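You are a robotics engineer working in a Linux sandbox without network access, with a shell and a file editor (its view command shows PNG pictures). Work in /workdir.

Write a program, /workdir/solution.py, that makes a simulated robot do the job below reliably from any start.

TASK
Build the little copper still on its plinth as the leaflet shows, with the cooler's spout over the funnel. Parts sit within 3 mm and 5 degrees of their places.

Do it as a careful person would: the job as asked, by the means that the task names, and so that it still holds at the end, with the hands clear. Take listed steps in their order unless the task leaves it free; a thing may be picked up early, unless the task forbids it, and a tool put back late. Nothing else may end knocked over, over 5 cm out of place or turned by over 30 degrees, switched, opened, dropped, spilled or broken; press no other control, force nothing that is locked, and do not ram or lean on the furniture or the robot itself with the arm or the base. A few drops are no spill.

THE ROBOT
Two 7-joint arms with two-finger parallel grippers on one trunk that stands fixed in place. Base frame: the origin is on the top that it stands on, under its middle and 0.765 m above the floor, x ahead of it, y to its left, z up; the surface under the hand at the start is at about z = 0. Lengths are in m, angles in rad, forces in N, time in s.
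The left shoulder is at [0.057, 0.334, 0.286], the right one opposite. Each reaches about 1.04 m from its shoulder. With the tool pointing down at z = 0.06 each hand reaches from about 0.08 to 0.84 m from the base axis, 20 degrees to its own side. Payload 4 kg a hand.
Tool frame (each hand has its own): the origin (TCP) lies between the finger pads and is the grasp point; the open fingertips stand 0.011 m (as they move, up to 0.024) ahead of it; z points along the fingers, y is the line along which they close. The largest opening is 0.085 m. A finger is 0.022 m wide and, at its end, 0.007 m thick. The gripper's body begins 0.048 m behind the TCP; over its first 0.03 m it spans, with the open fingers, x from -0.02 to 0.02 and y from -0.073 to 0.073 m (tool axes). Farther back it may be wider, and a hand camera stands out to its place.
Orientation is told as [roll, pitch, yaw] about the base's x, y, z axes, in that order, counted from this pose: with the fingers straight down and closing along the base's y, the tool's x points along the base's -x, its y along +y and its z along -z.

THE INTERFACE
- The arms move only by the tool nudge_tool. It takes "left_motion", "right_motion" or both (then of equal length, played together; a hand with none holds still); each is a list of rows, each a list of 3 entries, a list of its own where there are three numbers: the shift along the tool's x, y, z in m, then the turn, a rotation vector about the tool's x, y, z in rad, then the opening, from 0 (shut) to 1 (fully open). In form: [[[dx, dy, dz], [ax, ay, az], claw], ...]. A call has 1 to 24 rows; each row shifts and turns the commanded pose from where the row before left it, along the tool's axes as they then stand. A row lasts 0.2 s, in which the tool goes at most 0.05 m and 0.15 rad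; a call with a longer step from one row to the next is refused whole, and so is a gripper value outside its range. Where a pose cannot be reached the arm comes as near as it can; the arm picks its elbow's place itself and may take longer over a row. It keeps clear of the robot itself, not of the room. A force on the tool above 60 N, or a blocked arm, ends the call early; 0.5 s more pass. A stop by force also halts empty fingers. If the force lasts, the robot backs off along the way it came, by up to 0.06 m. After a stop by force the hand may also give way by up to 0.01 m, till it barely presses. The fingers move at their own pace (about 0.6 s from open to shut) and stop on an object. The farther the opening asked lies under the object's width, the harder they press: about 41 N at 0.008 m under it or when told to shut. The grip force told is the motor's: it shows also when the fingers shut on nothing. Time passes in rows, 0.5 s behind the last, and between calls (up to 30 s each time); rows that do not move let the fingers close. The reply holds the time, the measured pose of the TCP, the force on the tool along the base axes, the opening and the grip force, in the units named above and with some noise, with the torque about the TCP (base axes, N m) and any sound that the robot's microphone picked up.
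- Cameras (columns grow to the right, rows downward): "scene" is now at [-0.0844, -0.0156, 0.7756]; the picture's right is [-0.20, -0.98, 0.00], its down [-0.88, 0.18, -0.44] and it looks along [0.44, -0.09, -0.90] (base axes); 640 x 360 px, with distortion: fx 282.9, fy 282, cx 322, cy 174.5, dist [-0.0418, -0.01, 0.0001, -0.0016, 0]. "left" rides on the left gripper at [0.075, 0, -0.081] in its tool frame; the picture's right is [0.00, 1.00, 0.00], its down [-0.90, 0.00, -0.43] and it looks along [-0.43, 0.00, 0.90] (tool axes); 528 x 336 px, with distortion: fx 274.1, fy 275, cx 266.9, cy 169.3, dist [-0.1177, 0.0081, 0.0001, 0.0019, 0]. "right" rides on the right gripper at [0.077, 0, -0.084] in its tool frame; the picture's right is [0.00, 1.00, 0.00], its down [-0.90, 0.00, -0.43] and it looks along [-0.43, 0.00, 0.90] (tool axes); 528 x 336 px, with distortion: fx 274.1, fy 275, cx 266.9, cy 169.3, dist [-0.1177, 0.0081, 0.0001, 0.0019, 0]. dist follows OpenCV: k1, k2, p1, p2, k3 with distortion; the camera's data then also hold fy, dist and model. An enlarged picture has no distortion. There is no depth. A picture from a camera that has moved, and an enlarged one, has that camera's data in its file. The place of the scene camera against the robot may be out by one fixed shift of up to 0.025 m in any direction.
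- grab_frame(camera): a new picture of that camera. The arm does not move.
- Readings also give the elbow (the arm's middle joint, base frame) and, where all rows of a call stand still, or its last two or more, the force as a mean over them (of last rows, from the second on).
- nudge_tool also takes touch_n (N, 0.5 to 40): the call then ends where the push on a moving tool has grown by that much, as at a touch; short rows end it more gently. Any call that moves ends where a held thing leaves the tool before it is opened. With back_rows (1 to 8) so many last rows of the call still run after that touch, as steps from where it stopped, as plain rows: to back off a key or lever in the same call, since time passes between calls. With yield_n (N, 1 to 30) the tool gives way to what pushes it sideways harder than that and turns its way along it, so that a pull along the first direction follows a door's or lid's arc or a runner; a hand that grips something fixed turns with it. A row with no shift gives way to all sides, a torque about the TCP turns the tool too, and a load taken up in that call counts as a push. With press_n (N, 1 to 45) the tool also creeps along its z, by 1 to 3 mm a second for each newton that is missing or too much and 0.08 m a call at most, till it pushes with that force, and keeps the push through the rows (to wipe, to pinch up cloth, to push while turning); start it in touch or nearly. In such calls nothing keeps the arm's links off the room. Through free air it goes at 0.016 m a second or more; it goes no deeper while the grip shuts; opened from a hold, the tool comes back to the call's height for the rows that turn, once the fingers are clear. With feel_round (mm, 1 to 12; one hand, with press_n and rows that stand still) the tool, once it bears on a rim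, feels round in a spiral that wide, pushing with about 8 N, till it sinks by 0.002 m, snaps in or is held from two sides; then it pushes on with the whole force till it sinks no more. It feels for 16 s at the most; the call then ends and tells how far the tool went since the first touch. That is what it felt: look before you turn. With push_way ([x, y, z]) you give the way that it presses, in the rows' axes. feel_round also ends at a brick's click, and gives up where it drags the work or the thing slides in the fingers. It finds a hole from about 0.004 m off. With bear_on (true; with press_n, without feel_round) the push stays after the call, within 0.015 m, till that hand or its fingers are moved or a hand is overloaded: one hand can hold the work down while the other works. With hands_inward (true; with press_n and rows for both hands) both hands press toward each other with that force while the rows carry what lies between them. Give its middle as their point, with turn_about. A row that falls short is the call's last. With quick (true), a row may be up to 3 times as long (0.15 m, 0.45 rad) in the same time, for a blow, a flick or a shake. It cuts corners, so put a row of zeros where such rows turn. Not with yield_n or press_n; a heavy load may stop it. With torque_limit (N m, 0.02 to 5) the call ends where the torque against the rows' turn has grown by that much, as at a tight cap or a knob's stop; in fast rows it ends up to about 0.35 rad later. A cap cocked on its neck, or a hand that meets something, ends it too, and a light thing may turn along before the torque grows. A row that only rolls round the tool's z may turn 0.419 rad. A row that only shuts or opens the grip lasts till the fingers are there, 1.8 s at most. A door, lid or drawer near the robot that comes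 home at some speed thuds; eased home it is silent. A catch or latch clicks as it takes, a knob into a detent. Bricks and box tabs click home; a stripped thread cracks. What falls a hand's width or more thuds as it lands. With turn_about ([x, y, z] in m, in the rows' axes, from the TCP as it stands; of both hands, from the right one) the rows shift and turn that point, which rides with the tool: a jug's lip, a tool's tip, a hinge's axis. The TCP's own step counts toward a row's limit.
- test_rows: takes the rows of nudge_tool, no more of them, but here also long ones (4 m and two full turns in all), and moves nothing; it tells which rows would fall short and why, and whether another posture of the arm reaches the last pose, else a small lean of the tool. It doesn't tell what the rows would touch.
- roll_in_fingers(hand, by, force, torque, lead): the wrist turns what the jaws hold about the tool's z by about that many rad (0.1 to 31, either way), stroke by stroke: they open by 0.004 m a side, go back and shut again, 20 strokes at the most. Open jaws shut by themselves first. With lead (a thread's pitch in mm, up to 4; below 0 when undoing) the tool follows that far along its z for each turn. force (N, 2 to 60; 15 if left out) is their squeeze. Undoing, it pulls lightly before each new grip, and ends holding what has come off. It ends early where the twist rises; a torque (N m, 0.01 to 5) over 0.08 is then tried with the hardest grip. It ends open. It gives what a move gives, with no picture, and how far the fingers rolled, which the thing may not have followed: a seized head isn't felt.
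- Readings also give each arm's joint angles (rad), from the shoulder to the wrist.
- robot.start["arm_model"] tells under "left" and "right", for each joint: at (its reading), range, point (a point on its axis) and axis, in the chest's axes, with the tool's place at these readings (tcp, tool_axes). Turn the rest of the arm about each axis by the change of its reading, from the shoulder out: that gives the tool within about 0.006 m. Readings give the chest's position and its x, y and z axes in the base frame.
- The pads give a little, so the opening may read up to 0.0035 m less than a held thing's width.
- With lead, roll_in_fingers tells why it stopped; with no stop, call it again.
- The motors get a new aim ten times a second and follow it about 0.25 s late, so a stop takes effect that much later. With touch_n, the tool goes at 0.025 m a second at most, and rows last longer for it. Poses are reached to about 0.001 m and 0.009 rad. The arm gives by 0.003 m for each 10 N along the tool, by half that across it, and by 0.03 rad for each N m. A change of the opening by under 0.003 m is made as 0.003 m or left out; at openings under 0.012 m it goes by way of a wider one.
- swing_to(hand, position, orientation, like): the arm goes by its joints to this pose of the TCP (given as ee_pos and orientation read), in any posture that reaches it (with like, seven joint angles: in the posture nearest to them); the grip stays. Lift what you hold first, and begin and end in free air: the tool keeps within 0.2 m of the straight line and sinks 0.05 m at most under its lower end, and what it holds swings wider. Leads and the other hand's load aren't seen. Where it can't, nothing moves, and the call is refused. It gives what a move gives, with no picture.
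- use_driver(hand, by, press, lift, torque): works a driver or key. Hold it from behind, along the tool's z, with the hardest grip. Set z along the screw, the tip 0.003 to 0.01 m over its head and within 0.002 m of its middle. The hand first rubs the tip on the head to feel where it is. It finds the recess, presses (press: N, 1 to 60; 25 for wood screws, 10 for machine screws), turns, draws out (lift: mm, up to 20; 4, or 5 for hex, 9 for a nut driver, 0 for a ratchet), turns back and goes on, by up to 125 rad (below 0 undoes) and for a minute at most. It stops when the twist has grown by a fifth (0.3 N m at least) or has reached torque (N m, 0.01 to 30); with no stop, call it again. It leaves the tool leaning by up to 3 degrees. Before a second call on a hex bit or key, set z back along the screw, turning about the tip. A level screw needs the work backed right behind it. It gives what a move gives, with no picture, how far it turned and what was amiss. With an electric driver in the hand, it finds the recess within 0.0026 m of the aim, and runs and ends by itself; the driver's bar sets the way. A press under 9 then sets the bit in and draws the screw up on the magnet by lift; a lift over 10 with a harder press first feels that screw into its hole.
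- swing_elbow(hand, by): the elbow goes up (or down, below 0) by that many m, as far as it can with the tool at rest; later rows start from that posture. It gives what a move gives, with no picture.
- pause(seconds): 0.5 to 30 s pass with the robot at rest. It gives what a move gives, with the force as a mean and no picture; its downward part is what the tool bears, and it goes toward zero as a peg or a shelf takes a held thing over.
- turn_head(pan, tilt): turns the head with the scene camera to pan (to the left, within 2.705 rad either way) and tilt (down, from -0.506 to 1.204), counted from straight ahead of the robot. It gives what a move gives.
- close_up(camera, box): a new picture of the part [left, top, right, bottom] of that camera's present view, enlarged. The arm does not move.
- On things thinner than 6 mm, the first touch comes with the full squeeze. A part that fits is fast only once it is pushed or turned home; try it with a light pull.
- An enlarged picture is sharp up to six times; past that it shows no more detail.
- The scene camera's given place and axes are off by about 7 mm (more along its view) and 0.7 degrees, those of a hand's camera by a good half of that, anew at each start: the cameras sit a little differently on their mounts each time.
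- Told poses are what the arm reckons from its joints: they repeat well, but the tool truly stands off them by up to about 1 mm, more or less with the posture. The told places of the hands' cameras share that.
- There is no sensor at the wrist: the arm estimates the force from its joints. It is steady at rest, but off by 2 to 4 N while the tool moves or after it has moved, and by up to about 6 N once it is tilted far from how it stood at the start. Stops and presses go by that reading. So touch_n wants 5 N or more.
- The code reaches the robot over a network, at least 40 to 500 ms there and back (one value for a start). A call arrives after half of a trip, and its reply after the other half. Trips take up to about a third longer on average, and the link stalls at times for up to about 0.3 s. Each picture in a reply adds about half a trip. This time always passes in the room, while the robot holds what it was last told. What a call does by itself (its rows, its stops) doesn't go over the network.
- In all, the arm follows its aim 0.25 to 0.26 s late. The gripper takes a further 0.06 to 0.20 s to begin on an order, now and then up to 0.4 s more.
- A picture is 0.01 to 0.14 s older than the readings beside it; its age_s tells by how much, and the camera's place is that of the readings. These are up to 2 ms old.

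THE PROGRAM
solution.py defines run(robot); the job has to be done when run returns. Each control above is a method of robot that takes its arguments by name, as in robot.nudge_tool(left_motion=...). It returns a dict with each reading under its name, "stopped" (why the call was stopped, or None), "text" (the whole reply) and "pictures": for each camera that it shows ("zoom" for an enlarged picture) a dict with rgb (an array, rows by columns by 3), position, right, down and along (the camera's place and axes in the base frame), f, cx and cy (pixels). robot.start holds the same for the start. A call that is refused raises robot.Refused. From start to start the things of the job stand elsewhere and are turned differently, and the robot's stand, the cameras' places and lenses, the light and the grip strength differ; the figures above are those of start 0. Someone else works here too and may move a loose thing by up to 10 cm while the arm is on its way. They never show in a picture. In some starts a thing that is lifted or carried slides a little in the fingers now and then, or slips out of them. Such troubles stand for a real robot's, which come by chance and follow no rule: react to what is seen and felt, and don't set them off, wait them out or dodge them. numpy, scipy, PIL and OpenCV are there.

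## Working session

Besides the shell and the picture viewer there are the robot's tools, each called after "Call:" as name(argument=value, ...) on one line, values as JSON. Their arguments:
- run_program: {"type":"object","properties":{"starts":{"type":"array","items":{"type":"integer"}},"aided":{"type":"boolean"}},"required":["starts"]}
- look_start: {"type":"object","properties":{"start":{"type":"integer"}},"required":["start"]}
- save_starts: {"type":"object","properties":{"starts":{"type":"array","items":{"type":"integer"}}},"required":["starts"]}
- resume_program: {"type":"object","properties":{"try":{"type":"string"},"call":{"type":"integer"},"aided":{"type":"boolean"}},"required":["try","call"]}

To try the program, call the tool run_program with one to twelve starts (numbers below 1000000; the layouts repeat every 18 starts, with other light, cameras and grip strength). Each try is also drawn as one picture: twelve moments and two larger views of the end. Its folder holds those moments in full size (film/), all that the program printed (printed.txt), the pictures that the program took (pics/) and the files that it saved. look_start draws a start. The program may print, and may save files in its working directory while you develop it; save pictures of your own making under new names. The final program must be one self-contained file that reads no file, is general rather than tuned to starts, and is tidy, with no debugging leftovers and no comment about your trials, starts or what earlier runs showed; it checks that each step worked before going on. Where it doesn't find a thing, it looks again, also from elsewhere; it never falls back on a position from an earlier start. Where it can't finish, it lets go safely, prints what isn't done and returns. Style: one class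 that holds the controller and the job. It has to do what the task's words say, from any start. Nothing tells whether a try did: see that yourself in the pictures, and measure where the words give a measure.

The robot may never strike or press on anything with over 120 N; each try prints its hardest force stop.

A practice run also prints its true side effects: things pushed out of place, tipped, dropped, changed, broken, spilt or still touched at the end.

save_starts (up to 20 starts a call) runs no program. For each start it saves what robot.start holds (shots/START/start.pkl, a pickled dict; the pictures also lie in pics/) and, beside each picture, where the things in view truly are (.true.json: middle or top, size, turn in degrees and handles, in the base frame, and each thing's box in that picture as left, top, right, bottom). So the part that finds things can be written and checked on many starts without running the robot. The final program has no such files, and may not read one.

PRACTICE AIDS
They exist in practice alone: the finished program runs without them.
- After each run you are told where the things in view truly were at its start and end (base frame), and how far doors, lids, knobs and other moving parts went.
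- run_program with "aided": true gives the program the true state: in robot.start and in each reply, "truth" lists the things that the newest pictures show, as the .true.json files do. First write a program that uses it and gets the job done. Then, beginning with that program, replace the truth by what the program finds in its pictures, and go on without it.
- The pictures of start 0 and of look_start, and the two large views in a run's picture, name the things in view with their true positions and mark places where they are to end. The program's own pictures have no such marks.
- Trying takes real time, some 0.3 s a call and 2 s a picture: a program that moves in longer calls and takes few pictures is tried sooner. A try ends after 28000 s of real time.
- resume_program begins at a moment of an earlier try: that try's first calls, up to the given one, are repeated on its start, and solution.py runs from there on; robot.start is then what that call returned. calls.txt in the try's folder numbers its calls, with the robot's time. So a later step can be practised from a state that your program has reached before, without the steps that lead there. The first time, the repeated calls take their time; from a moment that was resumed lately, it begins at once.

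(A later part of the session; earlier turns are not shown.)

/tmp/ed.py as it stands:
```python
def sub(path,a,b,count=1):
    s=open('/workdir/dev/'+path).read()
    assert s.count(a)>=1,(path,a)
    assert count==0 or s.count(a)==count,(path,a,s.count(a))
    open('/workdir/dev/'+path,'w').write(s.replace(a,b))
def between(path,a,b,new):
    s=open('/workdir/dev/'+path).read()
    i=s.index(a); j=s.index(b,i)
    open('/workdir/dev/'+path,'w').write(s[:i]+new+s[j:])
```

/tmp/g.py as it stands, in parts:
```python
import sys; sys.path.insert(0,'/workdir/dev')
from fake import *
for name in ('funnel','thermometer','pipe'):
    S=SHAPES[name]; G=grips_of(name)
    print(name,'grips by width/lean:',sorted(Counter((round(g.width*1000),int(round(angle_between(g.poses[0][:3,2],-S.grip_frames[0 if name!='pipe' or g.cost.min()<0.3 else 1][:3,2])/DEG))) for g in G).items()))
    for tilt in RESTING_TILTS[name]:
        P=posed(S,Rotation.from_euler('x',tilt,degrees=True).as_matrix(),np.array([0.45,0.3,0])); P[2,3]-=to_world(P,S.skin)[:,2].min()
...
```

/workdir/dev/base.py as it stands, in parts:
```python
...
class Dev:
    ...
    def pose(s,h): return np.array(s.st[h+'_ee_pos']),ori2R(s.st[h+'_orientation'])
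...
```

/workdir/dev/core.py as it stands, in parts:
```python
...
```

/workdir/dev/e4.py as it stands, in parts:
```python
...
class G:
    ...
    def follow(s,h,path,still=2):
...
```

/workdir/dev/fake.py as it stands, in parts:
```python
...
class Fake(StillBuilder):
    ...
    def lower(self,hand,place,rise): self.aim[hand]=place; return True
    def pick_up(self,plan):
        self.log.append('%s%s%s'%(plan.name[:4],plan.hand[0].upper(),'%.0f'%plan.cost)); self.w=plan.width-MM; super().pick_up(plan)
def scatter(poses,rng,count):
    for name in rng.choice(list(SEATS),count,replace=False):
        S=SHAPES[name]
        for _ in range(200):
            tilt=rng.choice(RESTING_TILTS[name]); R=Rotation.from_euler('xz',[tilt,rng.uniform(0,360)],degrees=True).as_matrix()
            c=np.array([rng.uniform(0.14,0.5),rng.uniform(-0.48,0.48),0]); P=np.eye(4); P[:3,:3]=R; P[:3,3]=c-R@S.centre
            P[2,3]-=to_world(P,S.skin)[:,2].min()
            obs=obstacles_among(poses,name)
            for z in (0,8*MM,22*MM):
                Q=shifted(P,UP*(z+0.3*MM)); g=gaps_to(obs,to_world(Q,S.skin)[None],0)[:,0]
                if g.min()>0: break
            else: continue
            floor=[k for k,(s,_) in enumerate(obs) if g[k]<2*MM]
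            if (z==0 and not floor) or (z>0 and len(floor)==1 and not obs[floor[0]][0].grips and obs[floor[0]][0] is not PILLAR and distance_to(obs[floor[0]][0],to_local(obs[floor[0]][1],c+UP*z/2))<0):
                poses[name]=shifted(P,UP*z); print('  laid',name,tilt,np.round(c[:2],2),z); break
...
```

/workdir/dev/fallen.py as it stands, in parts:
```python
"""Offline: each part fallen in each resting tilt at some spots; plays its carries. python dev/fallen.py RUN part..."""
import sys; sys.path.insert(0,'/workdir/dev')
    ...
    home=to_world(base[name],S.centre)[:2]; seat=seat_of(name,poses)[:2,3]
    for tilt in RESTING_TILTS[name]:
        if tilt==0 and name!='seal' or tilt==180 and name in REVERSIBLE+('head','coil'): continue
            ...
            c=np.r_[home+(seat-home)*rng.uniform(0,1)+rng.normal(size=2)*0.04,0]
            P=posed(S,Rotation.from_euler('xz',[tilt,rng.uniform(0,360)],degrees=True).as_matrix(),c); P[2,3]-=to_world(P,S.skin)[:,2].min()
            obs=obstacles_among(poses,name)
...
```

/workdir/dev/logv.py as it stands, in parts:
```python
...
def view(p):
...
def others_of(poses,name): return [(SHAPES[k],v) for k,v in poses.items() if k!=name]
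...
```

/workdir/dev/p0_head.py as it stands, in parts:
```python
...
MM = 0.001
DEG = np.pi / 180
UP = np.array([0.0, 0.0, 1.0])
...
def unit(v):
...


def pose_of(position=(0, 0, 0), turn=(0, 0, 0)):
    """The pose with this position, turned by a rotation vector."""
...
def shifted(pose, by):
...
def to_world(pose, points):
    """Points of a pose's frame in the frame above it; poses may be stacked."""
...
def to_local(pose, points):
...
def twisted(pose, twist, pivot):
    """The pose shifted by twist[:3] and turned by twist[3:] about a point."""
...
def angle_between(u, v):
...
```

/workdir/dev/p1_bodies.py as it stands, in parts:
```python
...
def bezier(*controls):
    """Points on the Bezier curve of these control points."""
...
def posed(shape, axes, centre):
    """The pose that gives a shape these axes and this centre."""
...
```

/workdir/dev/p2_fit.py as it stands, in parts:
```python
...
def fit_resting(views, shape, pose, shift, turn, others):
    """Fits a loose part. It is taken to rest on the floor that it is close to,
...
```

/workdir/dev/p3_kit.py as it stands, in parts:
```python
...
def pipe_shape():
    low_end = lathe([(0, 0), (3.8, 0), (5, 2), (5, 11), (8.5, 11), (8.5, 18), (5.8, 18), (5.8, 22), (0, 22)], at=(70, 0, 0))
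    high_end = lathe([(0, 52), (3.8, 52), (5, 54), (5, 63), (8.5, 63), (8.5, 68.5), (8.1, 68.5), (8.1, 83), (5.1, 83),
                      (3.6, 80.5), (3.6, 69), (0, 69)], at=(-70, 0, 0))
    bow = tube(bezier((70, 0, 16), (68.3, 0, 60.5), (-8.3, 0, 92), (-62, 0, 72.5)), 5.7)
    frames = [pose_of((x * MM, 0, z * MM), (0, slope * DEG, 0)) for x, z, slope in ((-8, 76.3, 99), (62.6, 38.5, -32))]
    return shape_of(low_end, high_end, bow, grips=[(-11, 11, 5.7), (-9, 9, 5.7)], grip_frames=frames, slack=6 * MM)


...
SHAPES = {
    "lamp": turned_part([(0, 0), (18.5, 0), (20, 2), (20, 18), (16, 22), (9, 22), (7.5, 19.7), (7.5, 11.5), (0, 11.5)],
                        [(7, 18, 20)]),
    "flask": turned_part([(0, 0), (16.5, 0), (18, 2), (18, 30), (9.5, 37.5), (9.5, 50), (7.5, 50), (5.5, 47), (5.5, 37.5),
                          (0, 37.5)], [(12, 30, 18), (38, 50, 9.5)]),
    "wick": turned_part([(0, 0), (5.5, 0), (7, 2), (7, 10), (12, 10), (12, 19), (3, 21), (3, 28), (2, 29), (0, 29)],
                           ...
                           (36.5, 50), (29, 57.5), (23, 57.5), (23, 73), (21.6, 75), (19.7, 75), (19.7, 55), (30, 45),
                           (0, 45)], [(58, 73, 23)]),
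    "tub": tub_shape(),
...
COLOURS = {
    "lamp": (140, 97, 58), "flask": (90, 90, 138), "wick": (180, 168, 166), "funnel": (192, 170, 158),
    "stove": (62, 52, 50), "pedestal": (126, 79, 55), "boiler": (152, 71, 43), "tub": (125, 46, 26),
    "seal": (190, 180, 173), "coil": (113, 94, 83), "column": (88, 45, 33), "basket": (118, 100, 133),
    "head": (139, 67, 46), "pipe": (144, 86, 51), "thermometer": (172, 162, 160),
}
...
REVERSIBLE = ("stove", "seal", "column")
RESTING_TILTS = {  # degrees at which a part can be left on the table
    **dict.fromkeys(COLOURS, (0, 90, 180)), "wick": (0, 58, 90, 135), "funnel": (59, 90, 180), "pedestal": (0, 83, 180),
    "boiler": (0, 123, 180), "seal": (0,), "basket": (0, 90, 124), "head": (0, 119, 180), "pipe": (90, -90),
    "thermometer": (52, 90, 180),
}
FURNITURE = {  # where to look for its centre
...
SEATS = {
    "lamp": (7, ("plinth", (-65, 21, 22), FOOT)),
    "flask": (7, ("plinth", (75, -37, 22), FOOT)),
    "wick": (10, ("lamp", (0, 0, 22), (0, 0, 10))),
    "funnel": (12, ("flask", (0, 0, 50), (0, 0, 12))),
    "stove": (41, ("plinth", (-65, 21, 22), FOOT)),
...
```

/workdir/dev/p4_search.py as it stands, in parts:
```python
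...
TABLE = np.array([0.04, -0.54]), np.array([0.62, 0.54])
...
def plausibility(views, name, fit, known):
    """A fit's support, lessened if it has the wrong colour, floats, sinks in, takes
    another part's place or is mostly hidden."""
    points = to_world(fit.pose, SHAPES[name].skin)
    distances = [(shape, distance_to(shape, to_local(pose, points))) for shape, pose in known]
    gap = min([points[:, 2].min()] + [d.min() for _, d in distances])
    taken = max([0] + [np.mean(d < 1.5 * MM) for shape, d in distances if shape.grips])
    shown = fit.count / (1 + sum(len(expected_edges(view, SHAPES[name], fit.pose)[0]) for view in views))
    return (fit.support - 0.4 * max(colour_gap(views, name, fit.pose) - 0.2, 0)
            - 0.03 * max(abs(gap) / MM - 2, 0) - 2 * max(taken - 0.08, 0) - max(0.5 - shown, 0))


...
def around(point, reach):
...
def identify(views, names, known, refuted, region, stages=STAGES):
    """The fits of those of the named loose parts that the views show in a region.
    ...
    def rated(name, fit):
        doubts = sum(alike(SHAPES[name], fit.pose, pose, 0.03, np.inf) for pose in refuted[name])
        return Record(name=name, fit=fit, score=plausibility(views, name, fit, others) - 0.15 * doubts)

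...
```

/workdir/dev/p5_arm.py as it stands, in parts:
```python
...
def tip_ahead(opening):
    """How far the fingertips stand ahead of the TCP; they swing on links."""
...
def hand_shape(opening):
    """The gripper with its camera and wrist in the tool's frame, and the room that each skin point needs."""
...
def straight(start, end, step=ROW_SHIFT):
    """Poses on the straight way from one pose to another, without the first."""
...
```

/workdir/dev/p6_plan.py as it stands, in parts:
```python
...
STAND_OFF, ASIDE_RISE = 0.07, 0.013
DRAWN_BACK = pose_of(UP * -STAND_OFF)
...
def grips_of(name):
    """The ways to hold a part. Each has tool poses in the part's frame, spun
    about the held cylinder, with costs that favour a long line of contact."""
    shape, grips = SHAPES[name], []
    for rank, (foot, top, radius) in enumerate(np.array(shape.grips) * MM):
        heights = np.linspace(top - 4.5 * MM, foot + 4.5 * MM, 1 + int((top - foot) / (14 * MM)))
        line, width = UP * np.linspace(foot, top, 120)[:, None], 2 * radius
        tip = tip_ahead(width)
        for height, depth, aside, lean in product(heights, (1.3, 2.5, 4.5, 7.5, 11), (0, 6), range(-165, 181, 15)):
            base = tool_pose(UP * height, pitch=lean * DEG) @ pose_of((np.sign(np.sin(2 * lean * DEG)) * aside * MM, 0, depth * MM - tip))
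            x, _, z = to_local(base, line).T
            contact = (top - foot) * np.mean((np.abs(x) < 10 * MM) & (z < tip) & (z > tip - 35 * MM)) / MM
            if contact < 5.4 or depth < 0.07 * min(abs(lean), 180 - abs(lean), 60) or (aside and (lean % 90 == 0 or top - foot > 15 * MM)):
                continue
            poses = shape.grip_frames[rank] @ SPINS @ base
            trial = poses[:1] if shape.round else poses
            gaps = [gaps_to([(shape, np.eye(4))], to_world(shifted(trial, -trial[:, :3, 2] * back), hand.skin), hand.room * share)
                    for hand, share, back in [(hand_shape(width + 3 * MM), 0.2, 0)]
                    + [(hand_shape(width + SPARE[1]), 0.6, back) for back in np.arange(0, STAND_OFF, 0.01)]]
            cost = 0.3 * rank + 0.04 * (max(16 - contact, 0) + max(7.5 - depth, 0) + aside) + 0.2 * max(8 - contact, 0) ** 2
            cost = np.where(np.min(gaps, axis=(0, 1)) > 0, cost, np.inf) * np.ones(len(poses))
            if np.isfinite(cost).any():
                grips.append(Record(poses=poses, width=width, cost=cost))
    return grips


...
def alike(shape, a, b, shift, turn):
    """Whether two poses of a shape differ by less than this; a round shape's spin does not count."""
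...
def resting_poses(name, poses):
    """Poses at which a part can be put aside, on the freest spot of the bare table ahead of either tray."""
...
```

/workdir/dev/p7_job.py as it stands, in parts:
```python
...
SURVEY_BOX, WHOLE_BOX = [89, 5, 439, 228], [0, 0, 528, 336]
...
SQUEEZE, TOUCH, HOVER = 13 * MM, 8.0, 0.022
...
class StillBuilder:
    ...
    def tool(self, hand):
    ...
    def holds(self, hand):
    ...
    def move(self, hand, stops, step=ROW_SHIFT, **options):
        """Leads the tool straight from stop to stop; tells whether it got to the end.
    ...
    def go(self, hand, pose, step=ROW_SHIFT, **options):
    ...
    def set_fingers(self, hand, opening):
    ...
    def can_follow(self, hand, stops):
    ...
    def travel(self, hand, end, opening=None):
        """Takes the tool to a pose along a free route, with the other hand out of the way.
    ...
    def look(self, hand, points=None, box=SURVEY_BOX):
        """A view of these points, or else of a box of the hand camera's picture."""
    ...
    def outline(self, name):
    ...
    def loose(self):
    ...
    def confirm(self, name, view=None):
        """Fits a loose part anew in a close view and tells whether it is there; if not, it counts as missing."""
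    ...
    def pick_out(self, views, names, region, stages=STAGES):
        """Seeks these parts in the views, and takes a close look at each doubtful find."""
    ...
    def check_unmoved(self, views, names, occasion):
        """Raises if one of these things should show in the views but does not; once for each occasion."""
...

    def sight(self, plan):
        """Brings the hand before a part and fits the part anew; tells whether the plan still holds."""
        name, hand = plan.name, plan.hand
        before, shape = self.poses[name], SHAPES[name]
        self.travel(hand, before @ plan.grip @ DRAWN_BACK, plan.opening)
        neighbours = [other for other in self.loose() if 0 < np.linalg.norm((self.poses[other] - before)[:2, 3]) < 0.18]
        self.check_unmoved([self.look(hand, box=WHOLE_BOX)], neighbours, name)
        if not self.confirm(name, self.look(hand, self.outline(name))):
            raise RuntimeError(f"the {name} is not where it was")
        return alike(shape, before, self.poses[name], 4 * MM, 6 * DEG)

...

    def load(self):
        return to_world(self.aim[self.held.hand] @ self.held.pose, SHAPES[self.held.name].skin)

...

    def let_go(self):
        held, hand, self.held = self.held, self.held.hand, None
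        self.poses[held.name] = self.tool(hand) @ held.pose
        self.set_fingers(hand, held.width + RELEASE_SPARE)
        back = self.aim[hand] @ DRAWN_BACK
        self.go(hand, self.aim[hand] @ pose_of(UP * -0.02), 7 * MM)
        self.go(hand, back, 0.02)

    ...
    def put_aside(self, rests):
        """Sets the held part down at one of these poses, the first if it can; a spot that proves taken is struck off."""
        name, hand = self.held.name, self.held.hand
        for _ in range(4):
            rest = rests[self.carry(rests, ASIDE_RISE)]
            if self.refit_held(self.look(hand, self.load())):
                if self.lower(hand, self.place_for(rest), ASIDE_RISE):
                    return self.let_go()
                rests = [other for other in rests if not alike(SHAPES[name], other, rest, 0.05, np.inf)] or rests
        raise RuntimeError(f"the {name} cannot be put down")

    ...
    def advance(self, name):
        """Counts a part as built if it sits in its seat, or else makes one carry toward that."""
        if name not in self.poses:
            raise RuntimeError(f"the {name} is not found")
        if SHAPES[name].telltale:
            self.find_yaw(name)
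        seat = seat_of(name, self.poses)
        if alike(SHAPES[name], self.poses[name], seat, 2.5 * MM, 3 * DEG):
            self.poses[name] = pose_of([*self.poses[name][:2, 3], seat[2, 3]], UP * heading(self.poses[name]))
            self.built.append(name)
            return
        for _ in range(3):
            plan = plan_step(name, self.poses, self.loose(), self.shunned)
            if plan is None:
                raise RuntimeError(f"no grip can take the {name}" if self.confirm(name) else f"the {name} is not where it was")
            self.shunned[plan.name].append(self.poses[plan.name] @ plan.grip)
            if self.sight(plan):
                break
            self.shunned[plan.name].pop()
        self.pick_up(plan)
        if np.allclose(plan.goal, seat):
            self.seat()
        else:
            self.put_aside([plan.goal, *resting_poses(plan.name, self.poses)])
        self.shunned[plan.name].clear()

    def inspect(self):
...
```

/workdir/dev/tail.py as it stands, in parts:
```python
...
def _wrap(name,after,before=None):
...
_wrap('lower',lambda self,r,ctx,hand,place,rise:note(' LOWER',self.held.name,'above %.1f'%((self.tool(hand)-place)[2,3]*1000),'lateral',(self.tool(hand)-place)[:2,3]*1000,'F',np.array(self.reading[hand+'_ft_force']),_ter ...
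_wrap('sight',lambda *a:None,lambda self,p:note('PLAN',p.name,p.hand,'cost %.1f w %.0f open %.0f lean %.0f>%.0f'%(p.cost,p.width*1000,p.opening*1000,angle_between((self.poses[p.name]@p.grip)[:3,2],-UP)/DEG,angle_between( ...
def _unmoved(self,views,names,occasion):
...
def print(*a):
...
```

View /tmp/a.png

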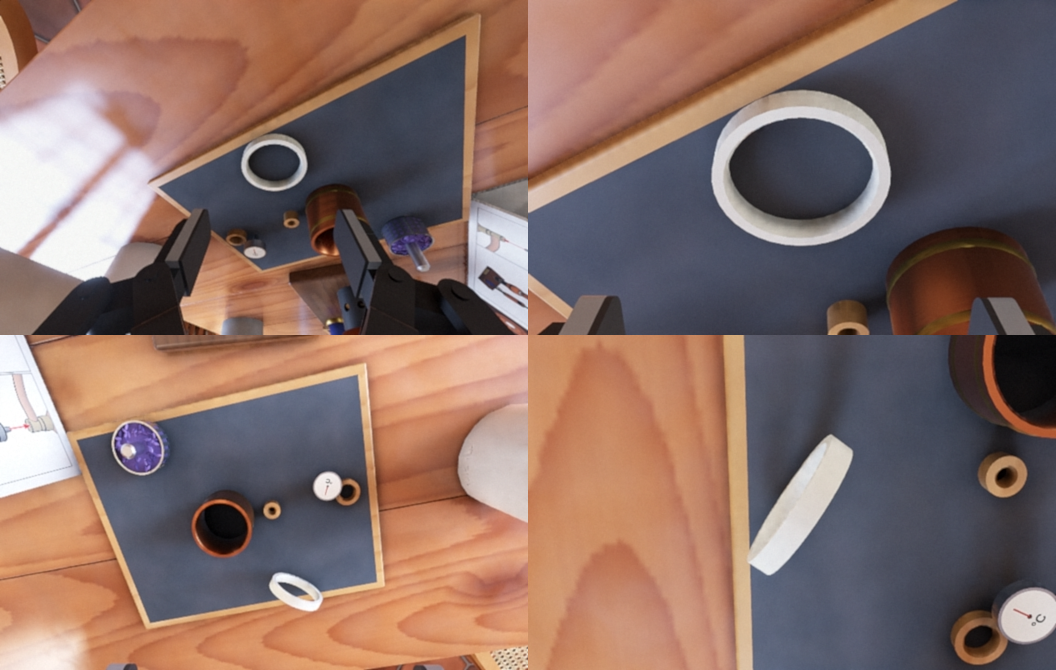

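```bash
cd /tmp; cat ed.py; cat idt.py; python - <<'E'
from ed import *
sub('p4_search.py','''- 0.03 * max(abs(gap) / MM - 2, 0) - 2 * max(taken - 0.08, 0) - max(0.5 - shown, 0))''',
 '''- 0.03 * max(gap / MM - 2, 3 * (-gap / MM - 2.5), 0) - 2 * max(taken - 0.08, 0) - max(0.5 - shown, 0))''')
sub('p3_kit.py','''RESTING_TILTS = {  # degrees at which a part can be left on the table
    **dict.fromkeys(COLOURS, (0, 90, 180)), "wick": (0, 58, 90, 135), "funnel": (59, 90, 180), "pedestal": (0, 83, 180),
    "boiler": (0, 123, 180), "seal": (0,), "basket": (0, 90, 124), "head": (0, 119, 180), "pipe": (90, -90),
    "thermometer": (52, 90, 180),
}''','''RESTING_TILTS = {  # degrees at which a part can be left on the table; from some it then sinks onto its side or face
    **dict.fromkeys(COLOURS, (0, 90, 180)), "wick": (0, 58, 90, 135), "funnel": (59, 90, 110), "pedestal": (0, 83, 180),
    "boiler": (0, 123), "seal": (0, 45), "basket": (0, 90, 124), "head": (0, 119, 180), "pipe": (90, -90),
    "thermometer": (52, 90, 102),
}''')
sub('p3_kit.py','[(58, 73, 23)]','[(58, 73, 23), (0.5, 7, 25)]')
between('p7_job.py','    def sight(self, plan):','    def load(self):','''    def follow(self, name, hand):
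        """Fits a loose part anew from where a hand stands and tells whether it was there; if not, seeks it close by."""
        spot = around(to_world(self.poses[name], SHAPES[name].centre), 0.11)
        if self.confirm(name, self.look(hand, self.outline(name))):
            return True
        self.pick_out([self.look(hand, box=WHOLE_BOX)], [name], spot)
        if name not in self.poses:
            raise RuntimeError(f"the {name} is not where it was")
        return False

    def approach(self, plan):
        """Brings the fingertips just before a part, fitting it anew on the way; tells whether the plan still holds."""
        name, hand = plan.name, plan.hand
        before, shape = self.poses[name], SHAPES[name]
        stand = before @ plan.grip @ DRAWN_BACK
        self.travel(hand, stand, plan.opening)
        neighbours = [other for other in self.loose() if 0 < np.linalg.norm((self.poses[other] - before)[:2, 3]) < 0.18]
        self.check_unmoved([self.look(hand, box=WHOLE_BOX)], neighbours, name)
        if not (self.follow(name, hand) and alike(shape, before, self.poses[name], 4 * MM, 6 * DEG)):
            return False
        pick, seen = self.poses[name] @ plan.grip, self.poses[name]
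        clear = tip_ahead(plan.opening) + 8 * MM - to_local(plan.grip, shape.skin)[:, 2].min()
        self.go(hand, pick @ pose_of(UP * (0.01 - STAND_OFF)))
        self.go(hand, pick @ pose_of(UP * -min(clear, STAND_OFF - 0.01)), touch_n=TOUCH)
        if self.confirm(name, self.look(hand, self.outline(name))) and alike(shape, seen, self.poses[name], 3 * MM, 6 * DEG):
            return True
        self.go(hand, stand, 0.02)
        self.poses.setdefault(name, seen)
        self.follow(name, hand)
        return False

    def pick_up(self, plan):
        """Grips a part that the fingertips stand before, and lifts it."""
        name, hand = plan.name, plan.hand
        pick = self.poses[name] @ plan.grip
        lifted = shifted(pick, plan.way * max(0.06, SEATS[name][0] * MM + 0.02))
        try:
            if not self.can_follow(hand, [pick, *straight(pick, lifted, 0.015)]):
                raise RuntimeError(f"the {hand} arm cannot lift the {name} that way")
            self.go(hand, pick @ pose_of(UP * to_local(pick, self.aim[hand][:3, 3])[2]))
            if self.go(hand, pick @ pose_of(UP * -0.01), touch_n=TOUCH):
                self.go(hand, pick, 3 * MM, touch_n=TOUCH)
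            if np.linalg.norm((self.tool(hand) - pick)[:3, 3]) > 2.5 * MM:
                raise RuntimeError(f"the fingers met something on their way to the {name}")
            self.set_fingers(hand, max(plan.width - SQUEEZE, 0))
            if abs(self.reading[hand + "_width"] - plan.width + 1 * MM) > 3.5 * MM:
                raise RuntimeError(f"the fingers did not close on the {name} as they should")
        except RuntimeError:
            self.set_fingers(hand, plan.opening)
            self.go(hand, pick @ DRAWN_BACK, 0.01)
            raise
        origin, planned = self.poses.pop(name), np.linalg.inv(plan.grip)
        in_hand = np.linalg.inv(self.tool(hand)) @ origin
        in_hand[1, 3] = planned[1, 3]
        self.held = Record(name=name, hand=hand, width=plan.width, pose=in_hand, planned=planned, origin=[origin])
        self.refuted[name].clear()
        self.go(hand, shifted(pick, plan.way * 0.016), 5 * MM)
        if not self.go(hand, lifted, 0.015):
            raise RuntimeError(f"the {name} does not come free")

''')
sub('p7_job.py','''        for _ in range(3):
            plan = plan_step''','''        for _ in range(4):
            plan = plan_step''')
sub('p7_job.py','''            if self.sight(plan):
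                break
            self.shunned[plan.name].pop()
''','''            if self.approach(plan):
                break
            self.shunned[plan.name].pop()
        else:
            raise RuntimeError(f"the {plan.name} is not seen the same way twice")
''')
sub('p7_job.py','''            self.put_aside([plan.goal, *resting_poses(plan.name, self.poses)])
''','''            self.put_aside([plan.goal, *resting_poses(plan.name, self.poses)])
            self.follow(plan.name, plan.hand)
''')
sub('tail.py',"_wrap('sight'","_wrap('approach'")
E
cd /workdir; grep -n "def between" -A8 /tmp/ed.py; grep -n "def load" -B3 -A3 dev/p7_job.py
```

```text
def sub(path,a,b,count=1):
    s=open('/workdir/dev/'+path).read()
    assert s.count(a)>=1,(path,a)
    assert count==0 or s.count(a)==count,(path,a,s.count(a))
    open('/workdir/dev/'+path,'w').write(s.replace(a,b))
def between(path,a,b,new):
    s=open('/workdir/dev/'+path).read()
    i=s.index(a); j=s.index(b,i)
    open('/workdir/dev/'+path,'w').write(s[:i]+new+s[j:])
import sys; sys.path.insert(0,'/workdir/dev')
from logv import *
from collections import defaultdict
import time
for run in sys.argv[1:]:
    L=load(run); t0=time.time()
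    views=[view({**p,'camera':p['tool']@L['mount'][p['hand']]}) for p in L['pics'][:14]]
    first=next(p for p in L['pics'] if len(p['poses'])>=4)
    known={k:first['poses'][k] for k in ('plinth',*FURNITURE)}
    truth=L['pics'][19]['truth']
    f=identify(views,list(SEATS),known,defaultdict(list),TABLE)
    out=[]
    for n in SEATS:
        if n not in f: out.append(n+' MISSING'); continue
        e=np.linalg.norm(to_world(f[n].pose,SHAPES[n].centre)-truth[n]['centre'])*1000 if n in truth else -1
        dt=angle_between(f[n].pose[:3,2],UP)/DEG-truth[n]['tilt'] if n in truth else 0
        out.append('%s %.2f'%(n[:4],f[n].score)+(' !e%.0f/t%.0f'%(e,dt) if e>5 or abs(dt)>5 else ''))
    print(run,'%.0fs'%(time.time()-t0),' '.join(out),flush=True)
6:def between(path,a,b,new):
7-    s=open('/workdir/dev/'+path).read()
8-    i=s.index(a); j=s.index(b,i)
9-    open('/workdir/dev/'+path,'w').write(s[:i]+new+s[j:])
336-        if not self.go(hand, lifted, 0.015):
337-            raise RuntimeError(f"the {name} does not come free")
338-
339:    def load(self):
340-        return to_world(self.aim[self.held.hand] @ self.held.pose, SHAPES[self.held.name].skin)
341-
342-    def refit_held(self, view):
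```

```bash
cd /tmp; export OMP_NUM_THREADS=1 OPENBLAS_NUM_THREADS=1; python - <<'E'
from ed import *
sub('p7_job.py','''            self.go(hand, pick @ pose_of(UP * to_local(pick, self.aim[hand][:3, 3])[2]))
            if self.go(hand, pick @ pose_of(UP * -0.01), touch_n=TOUCH):
''','''            if self.move(hand, [pick @ pose_of(UP * z) for z in (to_local(pick, self.aim[hand][:3, 3])[2], -0.01)], touch_n=TOUCH):
''')
E
cat > /tmp/t12.py <<'E'
import sys,time; sys.path.insert(0,'/workdir/dev')
from logv import *
from collections import defaultdict
L=load('020_start12'); P=L['pics']
def err(n,pose,p): t=p['truth'][n]; return np.round((to_world(pose,SHAPES[n].centre)-t['centre'])*1000,1), round(angle_between(pose[:3,2],UP)/DEG), t['tilt']
p=[p for p in P if 336<p['time']<337][0]; v=view(p); t=time.time()
known={k:x for k,x in p['poses'].items() if k!='wick'}
f=identify([v],['wick'],known,{'wick':[p['poses']['wick']]},around(p['poses']['wick'][:3,3],0.11))
print('local',{n:(x.score,err(n,x.pose,p)) for n,x in f.items()},time.time()-t)
p=[p for p in P if 440<p['time']<441][-1]; v=view(p); o=others_of(p['poses'],'wick')
fit=fit_resting([v],SHAPES['wick'],p['poses']['wick'],2*MM,0.06,o); print('false',fit.support,plausibility([v],'wick',fit,o))
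ps=[p for p in P if 337<p['time']<427]; vs=[view(p) for p in ps[:14]]; known={k:x for k,x in ps[-1]['poses'].items() if k!='wick'}
f=identify(vs,['wick'],known,{'wick':[]},TABLE); print('tour',{n:(x.score,err(n,x.pose,ps[-1])) for n,x in f.items()})
E
python /tmp/t12.py & python /tmp/idt.py 020_start5 020_start8 020_start12 020_start15; wait
```

```text
local {'wick': (np.float64(0.3485042313202207), (array([ 1. ,  1.1, -0.2]), 134, 134))} 0.7696809768676758
false 0.6597389295830466 0.08847532480942755
tour {}
020_start5 84s lamp 0.67 flas 0.60 wick 0.63 funn 0.64 stov 0.53 pede 0.55 boil 0.57 tub 0.53 seal 0.68 coil 0.55 colu 0.62 bask 0.61 head 0.60 pipe 0.56 ther 0.74
020_start8 51s lamp 0.61 flas 0.57 wick 0.64 funn 0.75 stov 0.51 pede 0.64 boil 0.49 tub 0.65 seal 0.64 coil 0.55 colu 0.67 bask 0.54 head 0.62 pipe 0.55 ther 0.72
020_start12 53s lamp 0.71 flas 0.45 wick 0.72 funn 0.59 stov 0.56 pede 0.56 boil 0.61 tub 0.56 seal 0.72 coil 0.46 colu 0.74 bask 0.65 head 0.52 pipe 0.44 ther 0.77
020_start15 52s lamp 0.68 flas 0.57 wick 0.69 funn 0.68 !e3/t9 stov 0.51 pede 0.58 boil 0.56 tub 0.58 seal 0.60 coil 0.48 colu 0.62 bask 0.55 head 0.52 pipe 0.51 ther 0.74
```

```bash
cd /tmp; export OMP_NUM_THREADS=1 OPENBLAS_NUM_THREADS=1; python - <<'E'
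from ed import *
sub('p4_search.py','others) - 0.15 * doubts','others) - 0.1 * doubts')
sub('fake.py','''    def pick_up(self,plan):''','''    def let_go(self):
        n=self.held.name; super().let_go(); P=self.poses[n]; S=SHAPES[n]
        tilt=round(angle_between(P[:3,2],UP)/DEG); to={('seal',45):0,('funnel',110):90,('thermometer',102):90}.get((n,tilt))
        if to is not None:
            P=twisted(P,np.r_[0,0,0,unit(np.cross(P[:3,2],UP))*(tilt-to)*DEG],to_world(P,S.centre)); P[2,3]-=to_world(P,S.skin)[:,2].min(); self.poses[n]=P; self.log.append('(tips)')
    def pick_up(self,plan):''')
sub('fallen.py','''    for tilt in RESTING_TILTS[name]:''','''    for tilt in {'seal':(0,90),'funnel':(59,90,180),'thermometer':(52,90,180),'boiler':(123,180)}.get(name,RESTING_TILTS[name]):''')
E
cd /workdir; timeout 570 python dev/fallen.py 020_start8 seal thermometer boiler > /tmp/f1.txt 2>&1 & timeout 570 python dev/fallen.py 020_start8 funnel > /tmp/f2.txt 2>&1; wait; cat /tmp/f1.txt /tmp/f2.txt
```

```text
seal 0 R4 | R4 | R3 | L3 | R3 8s
seal 90 L5+(tips)+L3 | R8+(tips)+R3 | L5+(tips)+L3 | coluL0+L5+(tips)+R3 | R6+(tips)+R3 39s
thermometer 52 FAIL(no griprmometer @0.33,0.15) | FAIL(the rigfree way @0.29,0.17) | FAIL(no griprmometer @0.26,0.09) | R4 | L3 33s
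thermometer 90 L5 | FAIL(no griprmometer @0.28,0.08) | L3 | FAIL(no griprmometer @0.26,0.18) | L5 16s
thermometer 180 FAIL(no griprmometer @0.34,0.17) | FAIL(no griprmometer @0.30,0.18) | FAIL(no griprmometer @0.25,0.14) | FAIL(no griprmometer @0.25,0.18) | L12+(tips)+L3 7s
boiler 123 coluL0+baskL0+R4 | L4 | FAIL(no gripe boiler @0.40,0.40) | FAIL(no gripe boiler @0.33,0.24) | L4 14s
boiler 180 FAIL(no gripe boiler @0.43,0.31) | FAIL(no gripe boiler @0.43,0.38) | FAIL(no gripe boiler @0.40,0.18) | FAIL(no gripe boiler @0.44,0.43) | FAIL(no gripe boiler @0.43,0.30) 7s
funnel 59 L3 | FAIL(no gripe funnel @0.21,-0.09) | coilR0+L3 | L2 | R1 58s
funnel 90 coilR0+L4 | R5+R1 | FAIL(no gripe funnel @0.25,-0.05) | L6+R1 | FAIL(no gripe funnel @0.24,-0.09) 41s
funnel 180 R7+(tips)+R3+R1 | R7+(tips)+R3+R1 | R7+(tips)+R3+R1 | R7+(tips)+R3+R1 | L7+(tips)+L3FAIL(the leffree way @0.23,-0.05) 22s
```

```bash
cd /workdir; for f in runs/01[3-9]*/log.txt runs/020*/log.txt; do n=$(grep -c "slipped" $f); [ $n -gt 0 ] && { echo "== $f"; grep -B3 "slipped" $f | grep -v look | cut -c1-150; }; done 2>/dev/null | head -80; cat runs/01[3-9]*/log.txt runs/020*/log.txt | grep -c "LOWER"
```

```text
== runs/014_start11/log.txt
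 263.7 c115   move r 1  ok z 104.3 err [-0.85  0.46  0.23] [ 0.78  2.9  -0.57] F [ 0.9  0.7 -1.4] w 24.0/29 
 263.7 c116  held wick sup 0.84 n 102 [-0.83 -0.05 -0.54] [-0.01  0.11  0.  ] truth d [1.23 0.01 0.9 ] tilt 0 yaw 3.0
 266.0 c117 PRINT the wick slipped out of the fingers
== runs/018_start9/log.txt
 484.9 c246   move r 1  ok z 138.5 err [-1.01  0.33 -0.2 ] [ 0.67 -1.83  0.05] F [ 2.  -1.1 -1.1] w 57.6/26 q [-1.2, 0.3, -0.8, 2.3, 0.3, 0.7, 0.4]
 484.9 c247  held tub sup 0.77 n 406 [-0.94 -1.   -0.32] [-0.11 -0.03 -0.  ] truth d [ 1.52 -0.74  0.18] tilt 0 yaw 0.0
 486.9 c248 PRINT the tub slipped out of the fingers
== runs/019_start12/log.txt
 312.2 c138   move r 1  ok z 89.8 err [-0.61 -0.27 -0.34] [0.86 4.58 0.83] F [-2.7 -0.1  1.1] w 23.7/19 q [1.1, 1.2, -0.3, 0.7, -0.3, 1.5, -1.3]
 312.2 c139  held wick sup 0.76 n 129 [-0.97 -0.04 -0.37] [0.01 0.38 0.  ] truth d [2.63 0.73 0.02] tilt 134 yaw -46.0
 316.7 c140 PRINT the wick slipped out of the fingers
== runs/019_start17/log.txt
 744.7 c313   move r 1 touch ok z 93.8 err [ 0.56 -0.06  0.21] [3.54 1.75 0.01] F [ 0.5 -0.5  2.9] w 35.2/0 q [-0.1, 0.4, -0.6, 2.4, 0.5, 0.5, -0.5]
 746.1 c314   move r 2  ok z 94.0 err [-0.64 -0.06  0.41] [ 4.48 -0.02  0.01] F [ 1.3 -0.2  2. ] w 19.6/32 q [-0.1, 0.4, -0.6, 2.4, 0.5, 0.5, -0.5]
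 748.8 c315   move r 1  ok z 109.0 err [-1.04 -0.36 -0.59] [ 0.01 -0.13  0.01] F [ 2.3  0.  -1.2] w 19.6/32 q [-0.1, 0.4, -0.7, 2.3, 0.4, 0.6, -0.4]
 751.0 c316 PRINT the coil slipped out of the fingers
--
1050.8 c428   move l 1 touch ok z 72.2 err [ 0.02 -0.03 -0.3 ] [-2.73 -2.41  0.19] F [ 0.5 -1.1  0.2] w 27.9/0 q [0.1, 0.5, -0.2, 2.1, 0.2, 0.5, -0.2]
1052.8 c429   move l 2  ok z 72.5 err [ 0.32 -0.03  0.  ] [-2.73 -2.41  1.19] F [ 0.6 -1.2  0.2] w 12.1/29 q [0.1, 0.5, -0.2, 2.1, 0.2, 0.5, -0.2]
1054.8 c430   move l 1  ok z 88.9 err [ 0.12 -0.13  0.4 ] [-2.73 -2.41  1.19] F [-0.4 -2.4 -0.8] w 12.1/29 q [0.0, 0.5, -0.3, 2.1, 0.2, 0.6, -0.2]
1056.7 c431 PRINT the basket slipped out of the fingers
--
1195.0 c476   move l 1 touch ok z 84.3 err [ 0.21  0.28 -0.2 ] [ 2.74 -0.76  4.99] F [-0.6 -1.9  1.1] w 27.9/0 q [0.2, 0.5, -0.1, 2.1, 0.1, 0.5, -0.8]
1197.0 c477   move l 1 touch ok z 72.2 err [ 0.11 -0.32 -0.3 ] [ 2.74 -0.76  4.99] F [ 0.3 -2.4 -0.7] w 27.9/0 q [0.2, 0.5, -0.1, 2.2, 0.1, 0.5, -0.8]
1199.3 c478   move l 2  ok z 72.3 err [ 0.11 -0.32 -0.2 ] [ 1.   -1.77 -4.01] F [ 0.4 -3.  -0.6] w 12.1/28 q [0.2, 0.5, -0.1, 2.2, 0.1, 0.5, -0.8]
1201.2 c479 PRINT the basket slipped out of the fingers
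== runs/020_start15/log.txt
 174.6 c63   move r 1 touch ok z 41.3 err [ 0.32 -0.19 -0.19] [-3.33  4.21  1.81] F [ 0.8 -0.2  1.3] w 56.2/0 q [1.1, 0.9, -0.3, 1.4, 0.3, 0.9, -0.5]
 176.0 c64   move r 2  ok z 41.4 err [0.03 0.02 0.02] [-2.49 -7.34  1.28] F [0.9 0.2 0.7] w 39.8/33 q [1.1, 0.9, -0.3, 1.4, 0.4, 0.9, -0.5]
 177.5 c65   move r 1  ok z 57.5 err [ 0.22 -0.19  0.01] [-3.5  -6.08  1.81] F [ 0.6  0.1 -1.4] w 39.8/34 q [1.1, 0.9, -0.3, 1.4, 0.3, 0.9, -0.5]
 179.0 c66 PRINT the lamp slipped out of the fingers
== runs/020_start5/log.txt
 184.7 c62   move r 1 touch ok z 53.7 err [ 0.27 -0.07  0.21] [ 2.69 -1.76 -0.46] F [0.8 0.5 1.1] w 56.0/0 q [1.1, 0.9, -0.4, 1.3, 0.4, 1.0, -0.2]
 186.5 c63   move r 1 touch ok z 41.8 err [ 0.17 -0.07  0.31] [ 2.69 -1.76 -0.46] F [-0.9  0.8  0.9] w 56.0/0 q [1.1, 0.9, -0.4, 1.3, 0.4, 0.9, -0.3]
 188.2 c64   move r 2  ok z 42.0 err [-0.03  0.17  0.32] [ 1.88 -1.23 -0.32] F [-0.5  1.   1.4] w 39.5/40 q [1.1, 0.9, -0.4, 1.3, 0.4, 0.9, -0.3]
 190.1 c65 PRINT the lamp slipped out of the fingers
377
```

```bash
cd /tmp; export OMP_NUM_THREADS=1 OPENBLAS_NUM_THREADS=1; python - <<'E'
from ed import *
sub('p3_kit.py','(-9, 9, 5.7)','(-7, 7, 5.7)')
sub('p6_plan.py','''        tip = tip_ahead(width)
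        for height, depth, aside, lean in product(heights, (1.3, 2.5, 4.5, 7.5, 11), (0, 6), range(-165, 181, 15)):''','''        tip, asides = tip_ahead(width), (0, 6 if radius > 6 * MM else 7.5)
        for height, depth, aside, lean in product(heights, (1.3, 2.5, 4.5, 7.5, 11), asides, range(-165, 181, 15)):''')
sub('fallen.py','''P=posed(S,Rotation.from_euler('xz',[tilt,rng.uniform(0,360)],degrees=True).as_matrix(),c);''','''R=Rotation.from_euler('xz',[tilt,rng.uniform(0,360)],degrees=True).as_matrix()
            if name=='pipe': R=min((R@Rotation.from_rotvec(np.array([140,0,-65])/154.35*a*DEG).as_matrix() for a in (-5.6,5.6)),key=lambda R:(R@[0.4,0,0.9])[2])
            P=posed(S,R,c);''')
E
cd /workdir; timeout 570 python dev/fallen.py 020_start8 pipe > /tmp/f1.txt 2>&1 & timeout 570 python /tmp/g.py > /tmp/f2.txt 2>&1; wait; cat /tmp/f1.txt; tail -3 /tmp/f2.txt
```

```text
pipe 90 R3 | FAIL(no gripthe pipe @0.30,-0.04) | FAIL(no gripthe pipe @0.30,0.03) | FAIL(no gripthe pipe @0.42,-0.18) | FAIL(no gripthe pipe @0.28,-0.12) 24s
pipe -90 R4FAIL(the rigfree way @0.34,0.04) | FAIL(no gripthe pipe @0.27,0.06) | FAIL(no gripthe pipe @0.33,0.01) | FAIL(no gripthe pipe @0.28,-0.04) | FAIL(no gripthe pipe @0.41,-0.14) 10s
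pipe grips by width/lean: [((11, 0), 9), ((11, 4), 1), ((11, 15), 54), ((11, 19), 2), ((11, 30), 44), ((11, 34), 2), ((11, 45), 34), ((11, 60), 36), ((11, 64), 2), ((11, 75), 36), ((11, 79), 2), ((11, 86), 1), ((11, 90), 24), ((11, 94), 1), ((11, 101), 2), ((11, 105), 30), ((11, 116), 3), ((11, 120), 30), ((11, 131), 2), ((11, 135), 28), ((11, 146), 3), ((11, 150), 26), ((11, 161), 2), ((11, 165), 2), ((11, 176), 1)]
  tilt 90 [(11, 90)]
  tilt -90 [(11, 90)]
```

```bash
cd /tmp; export OMP_NUM_THREADS=1; cat > /tmp/g2.py <<'E'
import sys; sys.path.insert(0,'/workdir/dev')
from fake import *
S=SHAPES['pipe']; G=grips_of('pipe'); F=S.grip_frames[1]
print('frame',F[:3,3]*1000,F[:3,2]); c=bezier((70,0,16),(68.3,0,60.5),(-8.3,0,92),(-62,0,72.5)); print(np.round(c[3:9],1), np.round(np.degrees(np.arctan2(*np.diff(c[3:9],axis=0)[:,[0,2]].T))))
P=posed(S,Rotation.from_euler('x',90,degrees=True).as_matrix(),np.array([0.45,0.3,0])); P[2,3]-=to_world(P,S.skin)[:,2].min()
print('axis height',to_world(P,F[:3,3])[2])
for g in G:
    L=np.linalg.inv(F)@g.poses[0]
    if abs(L[1,3])>1e-6 or np.linalg.norm(L[:3,3])>0.03: continue
    T=P@g.poses; k=np.argmin(T[:,2,2]); h=hand_shape(g.width); pts=to_world(T[k],h.skin)
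    lean=angle_between(L[:3,2],-UP)/DEG
    if 25<lean<65: print('lean %.0f'%lean,'local',np.round(L[:3,3]*1000,1),'cost',np.round(g.cost[k],2),'finite spins',np.isfinite(g.cost).sum(),'floor %.1f'%((pts[:,2]-h.room).min()*1000))
E
python /tmp/g2.py
```

```text
frame [62.6  0.  38.5] [-0.5299 -0.      0.848 ]
[[67.6  0.  28.1]
 [66.   0.  32. ]
 [64.1  0.  35.8]
 [61.8  0.  39.4]
 [59.2  0.  42.9]
 [56.2  0.  46.3]] [-22. -27. -32. -37. -41.]
axis height 0.008500000000000008
lean 30 local [-11.    0.   21.5] cost inf finite spins 5 floor -3.8
lean 30 local [11.   0.  21.5] cost inf finite spins 5 floor -31.8
lean 30 local [-4.5  0.  25.3] cost inf finite spins 1 floor -10.3
lean 30 local [ 4.5  0.  25.3] cost inf finite spins 1 floor -38.3
lean 60 local [-17.3   0.   12.5] cost inf finite spins 5 floor -2.4
lean 45 local [-14.1   0.   16.6] cost inf finite spins 5 floor -4.0
lean 30 local [-10.    0.   19.8] cost inf finite spins 5 floor -4.8
lean 30 local [10.   0.  19.8] cost inf finite spins 5 floor -32.8
lean 45 local [14.1  0.  16.6] cost inf finite spins 5 floor -4.0
lean 60 local [17.3  0.  12.5] cost inf finite spins 5 floor -2.4
lean 60 local [-13.6   0.   19. ] cost inf finite spins 3 floor -6.1
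lean 45 local [-8.8  0.  21.9] cost inf finite spins 3 floor -9.3
lean 30 local [-3.5  0.  23.6] cost inf finite spins 1 floor -11.3
lean 30 local [ 3.5  0.  23.6] cost inf finite spins 1 floor -39.3
lean 45 local [ 8.8  0.  21.9] cost inf finite spins 3 floor -9.3
lean 60 local [13.6  0.  19. ] cost inf finite spins 3 floor -6.1
lean 60 local [-14.7   0.   11. ] cost inf finite spins 9 floor -5.0
lean 45 local [-12.    0.   14.5] cost inf finite spins 3 floor -6.1
lean 30 local [-8.5  0.  17.2] cost inf finite spins 3 floor -6.3
lean 30 local [ 8.5  0.  17.2] cost inf finite spins 3 floor -34.3
lean 45 local [12.   0.  14.5] cost inf finite spins 3 floor -6.1
lean 60 local [14.7  0.  11. ] cost inf finite spins 9 floor -5.0
lean 60 local [-11.    0.   17.5] cost inf finite spins 3 floor -8.7
lean 45 local [-6.7  0.  19.8] cost inf finite spins 3 floor -11.4
lean 30 local [-2.  0. 21.] cost inf finite spins 1 floor -12.8
lean 30 local [ 2.  0. 21.] cost inf finite spins 1 floor -40.8
lean 45 local [ 6.7  0.  19.8] cost inf finite spins 3 floor -11.4
lean 60 local [11.   0.  17.5] cost inf finite spins 3 floor -8.7
lean 60 local [-11.7   0.    9.2] cost inf finite spins 5 floor -8.0
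lean 45 local [-9.5  0.  12. ] cost inf finite spins 5 floor -8.6
lean 30 local [-6.7  0.  14.2] cost inf finite spins 3 floor -8.0
lean 30 local [ 6.7  0.  14.2] cost inf finite spins 3 floor -36.0
lean 45 local [ 9.5  0.  12. ] cost inf finite spins 5 floor -8.6
lean 60 local [11.7  0.   9.2] cost inf finite spins 5 floor -8.0
lean 60 local [-7.9  0.  15.7] cost inf finite spins 3 floor -11.8
lean 45 local [-4.2  0.  17.3] cost inf finite spins 1 floor -13.9
lean 30 local [-0.3  0.  17.9] cost inf finite spins 1 floor -14.5
lean 30 local [ 0.3  0.  17.9] cost inf finite spins 1 floor -42.5
lean 45 local [ 4.2  0.  17.3] cost inf finite spins 1 floor -13.9
lean 60 local [ 7.9  0.  15.7] cost inf finite spins 3 floor -11.8
lean 30 local [-11.    0.   16.5] cost inf finite spins 5 floor -3.8
lean 30 local [11.   0.  16.5] cost inf finite spins 5 floor -31.8
lean 30 local [-4.5  0.  20.3] cost inf finite spins 3 floor -10.3
lean 30 local [ 4.5  0.  20.3] cost inf finite spins 3 floor -38.3
lean 60 local [-17.3   0.    7.5] cost inf finite spins 9 floor -2.4
lean 45 local [-14.1   0.   11.6] cost inf finite spins 9 floor -4.0
lean 30 local [-10.    0.   14.8] cost inf finite spins 5 floor -4.8
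lean 30 local [10.   0.  14.8] cost inf finite spins 5 floor -32.8
lean 45 local [14.1  0.  11.6] cost inf finite spins 9 floor -4.0
lean 60 local [17.3  0.   7.5] cost inf finite spins 9 floor -2.4
lean 60 local [-13.6   0.   14. ] cost inf finite spins 5 floor -6.1
lean 45 local [-8.8  0.  16.9] cost inf finite spins 3 floor -9.3
lean 30 local [-3.5  0.  18.6] cost inf finite spins 3 floor -11.3
lean 30 local [ 3.5  0.  18.6] cost inf finite spins 3 floor -39.3
lean 45 local [ 8.8  0.  16.9] cost inf finite spins 3 floor -9.3
lean 60 local [13.6  0.  14. ] cost inf finite spins 5 floor -6.1
lean 60 local [-14.7   0.    6. ] cost inf finite spins 7 floor -5.0
lean 45 local [-12.    0.    9.5] cost inf finite spins 9 floor -6.1
lean 30 local [-8.5  0.  12.2] cost inf finite spins 5 floor -6.3
lean 30 local [ 8.5  0.  12.2] cost inf finite spins 5 floor -34.3
lean 45 local [12.   0.   9.5] cost inf finite spins 9 floor -6.1
lean 60 local [14.7  0.   6. ] cost inf finite spins 7 floor -5.0
lean 60 local [-11.    0.   12.5] cost inf finite spins 3 floor -8.7
lean 45 local [-6.7  0.  14.8] cost inf finite spins 3 floor -11.4
lean 30 local [-2.  0. 16.] cost inf finite spins 1 floor -12.8
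lean 30 local [ 2.  0. 16.] cost inf finite spins 1 floor -40.8
lean 45 local [ 6.7  0.  14.8] cost inf finite spins 3 floor -11.4
lean 60 local [11.   0.  12.5] cost inf finite spins 3 floor -8.7
lean 60 local [-11.7   0.    4.2] cost inf finite spins 5 floor -8.0
lean 45 local [-9.5  0.   7. ] cost inf finite spins 5 floor -8.6
lean 30 local [-6.7  0.   9.2] cost inf finite spins 3 floor -8.0
lean 30 local [6.7 0.  9.2] cost inf finite spins 3 floor -36.0
lean 45 local [9.5 0.  7. ] cost inf finite spins 5 floor -8.6
lean 60 local [11.7  0.   4.2] cost inf finite spins 5 floor -8.0
lean 60 local [-7.9  0.  10.7] cost inf finite spins 5 floor -11.8
lean 45 local [-4.2  0.  12.3] cost inf finite spins 3 floor -13.9
lean 30 local [-0.3  0.  12.9] cost inf finite spins 1 floor -14.5
lean 30 local [ 0.3  0.  12.9] cost inf finite spins 1 floor -42.5
lean 45 local [ 4.2  0.  12.3] cost inf finite spins 3 floor -13.9
lean 60 local [ 7.9  0.  10.7] cost inf finite spins 5 floor -11.8
```

```bash
cd /tmp; export OMP_NUM_THREADS=1; python - <<'E'
from ed import *
sub('p6_plan.py','(0, 6 if radius > 6 * MM else 7.5)','(0, 6) if radius > 6 * MM else (0, 6, -8)')
sub('p6_plan.py','max(7.5 - depth, 0) + aside)','max(7.5 - depth, 0) + abs(aside))')
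E
sed -i 's/if 25<lean<65:/if 25<lean<65 and (pts[:,2]-h.room).min()>-0.002:/' g2.py; python g2.py | tail -n +9
```

```text
lean 30 local [-17.9   0.   17.5] cost 1.49 finite spins 13 floor 3.2
lean 60 local [-21.3   0.    5.6] cost 0.93 finite spins 19 floor 1.6
lean 45 local [-19.8   0.   11. ] cost 1.02 finite spins 17 floor 1.7
lean 30 local [-16.9   0.   15.8] cost 1.02 finite spins 13 floor 2.2
lean 45 local [19.8  0.  11. ] cost 1.02 finite spins 17 floor 1.7
lean 60 local [21.3  0.   5.6] cost 0.93 finite spins 19 floor 1.6
lean 60 local [-18.7   0.    4.1] cost inf finite spins 9 floor -1.0
lean 45 local [-17.7   0.    8.9] cost 0.77 finite spins 17 floor -0.4
lean 30 local [-15.4   0.   13.2] cost inf finite spins 11 floor 0.7
lean 45 local [17.7  0.   8.9] cost 0.77 finite spins 17 floor -0.4
lean 60 local [18.7  0.   4.1] cost inf finite spins 9 floor -1.0
lean 30 local [-13.7   0.   10.2] cost inf finite spins 9 floor -1.1
lean 30 local [-17.9   0.   12.5] cost 1.43 finite spins 15 floor 3.2
lean 60 local [-21.3   0.    0.6] cost inf finite spins 9 floor 1.6
lean 45 local [-19.8   0.    6. ] cost 1.17 finite spins 15 floor 1.7
lean 30 local [-16.9   0.   10.8] cost 1.04 finite spins 15 floor 2.2
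lean 45 local [19.8  0.   6. ] cost 1.17 finite spins 15 floor 1.7
lean 60 local [21.3  0.   0.6] cost inf finite spins 9 floor 1.6
lean 60 local [-18.7   0.   -0.9] cost inf finite spins 5 floor -1.0
lean 45 local [-17.7   0.    3.9] cost inf finite spins 5 floor -0.4
lean 30 local [-15.4   0.    8.2] cost 0.92 finite spins 13 floor 0.7
lean 45 local [17.7  0.   3.9] cost inf finite spins 5 floor -0.4
lean 60 local [18.7  0.  -0.9] cost inf finite spins 5 floor -1.0
lean 30 local [-13.7   0.    5.2] cost inf finite spins 5 floor -1.1
```

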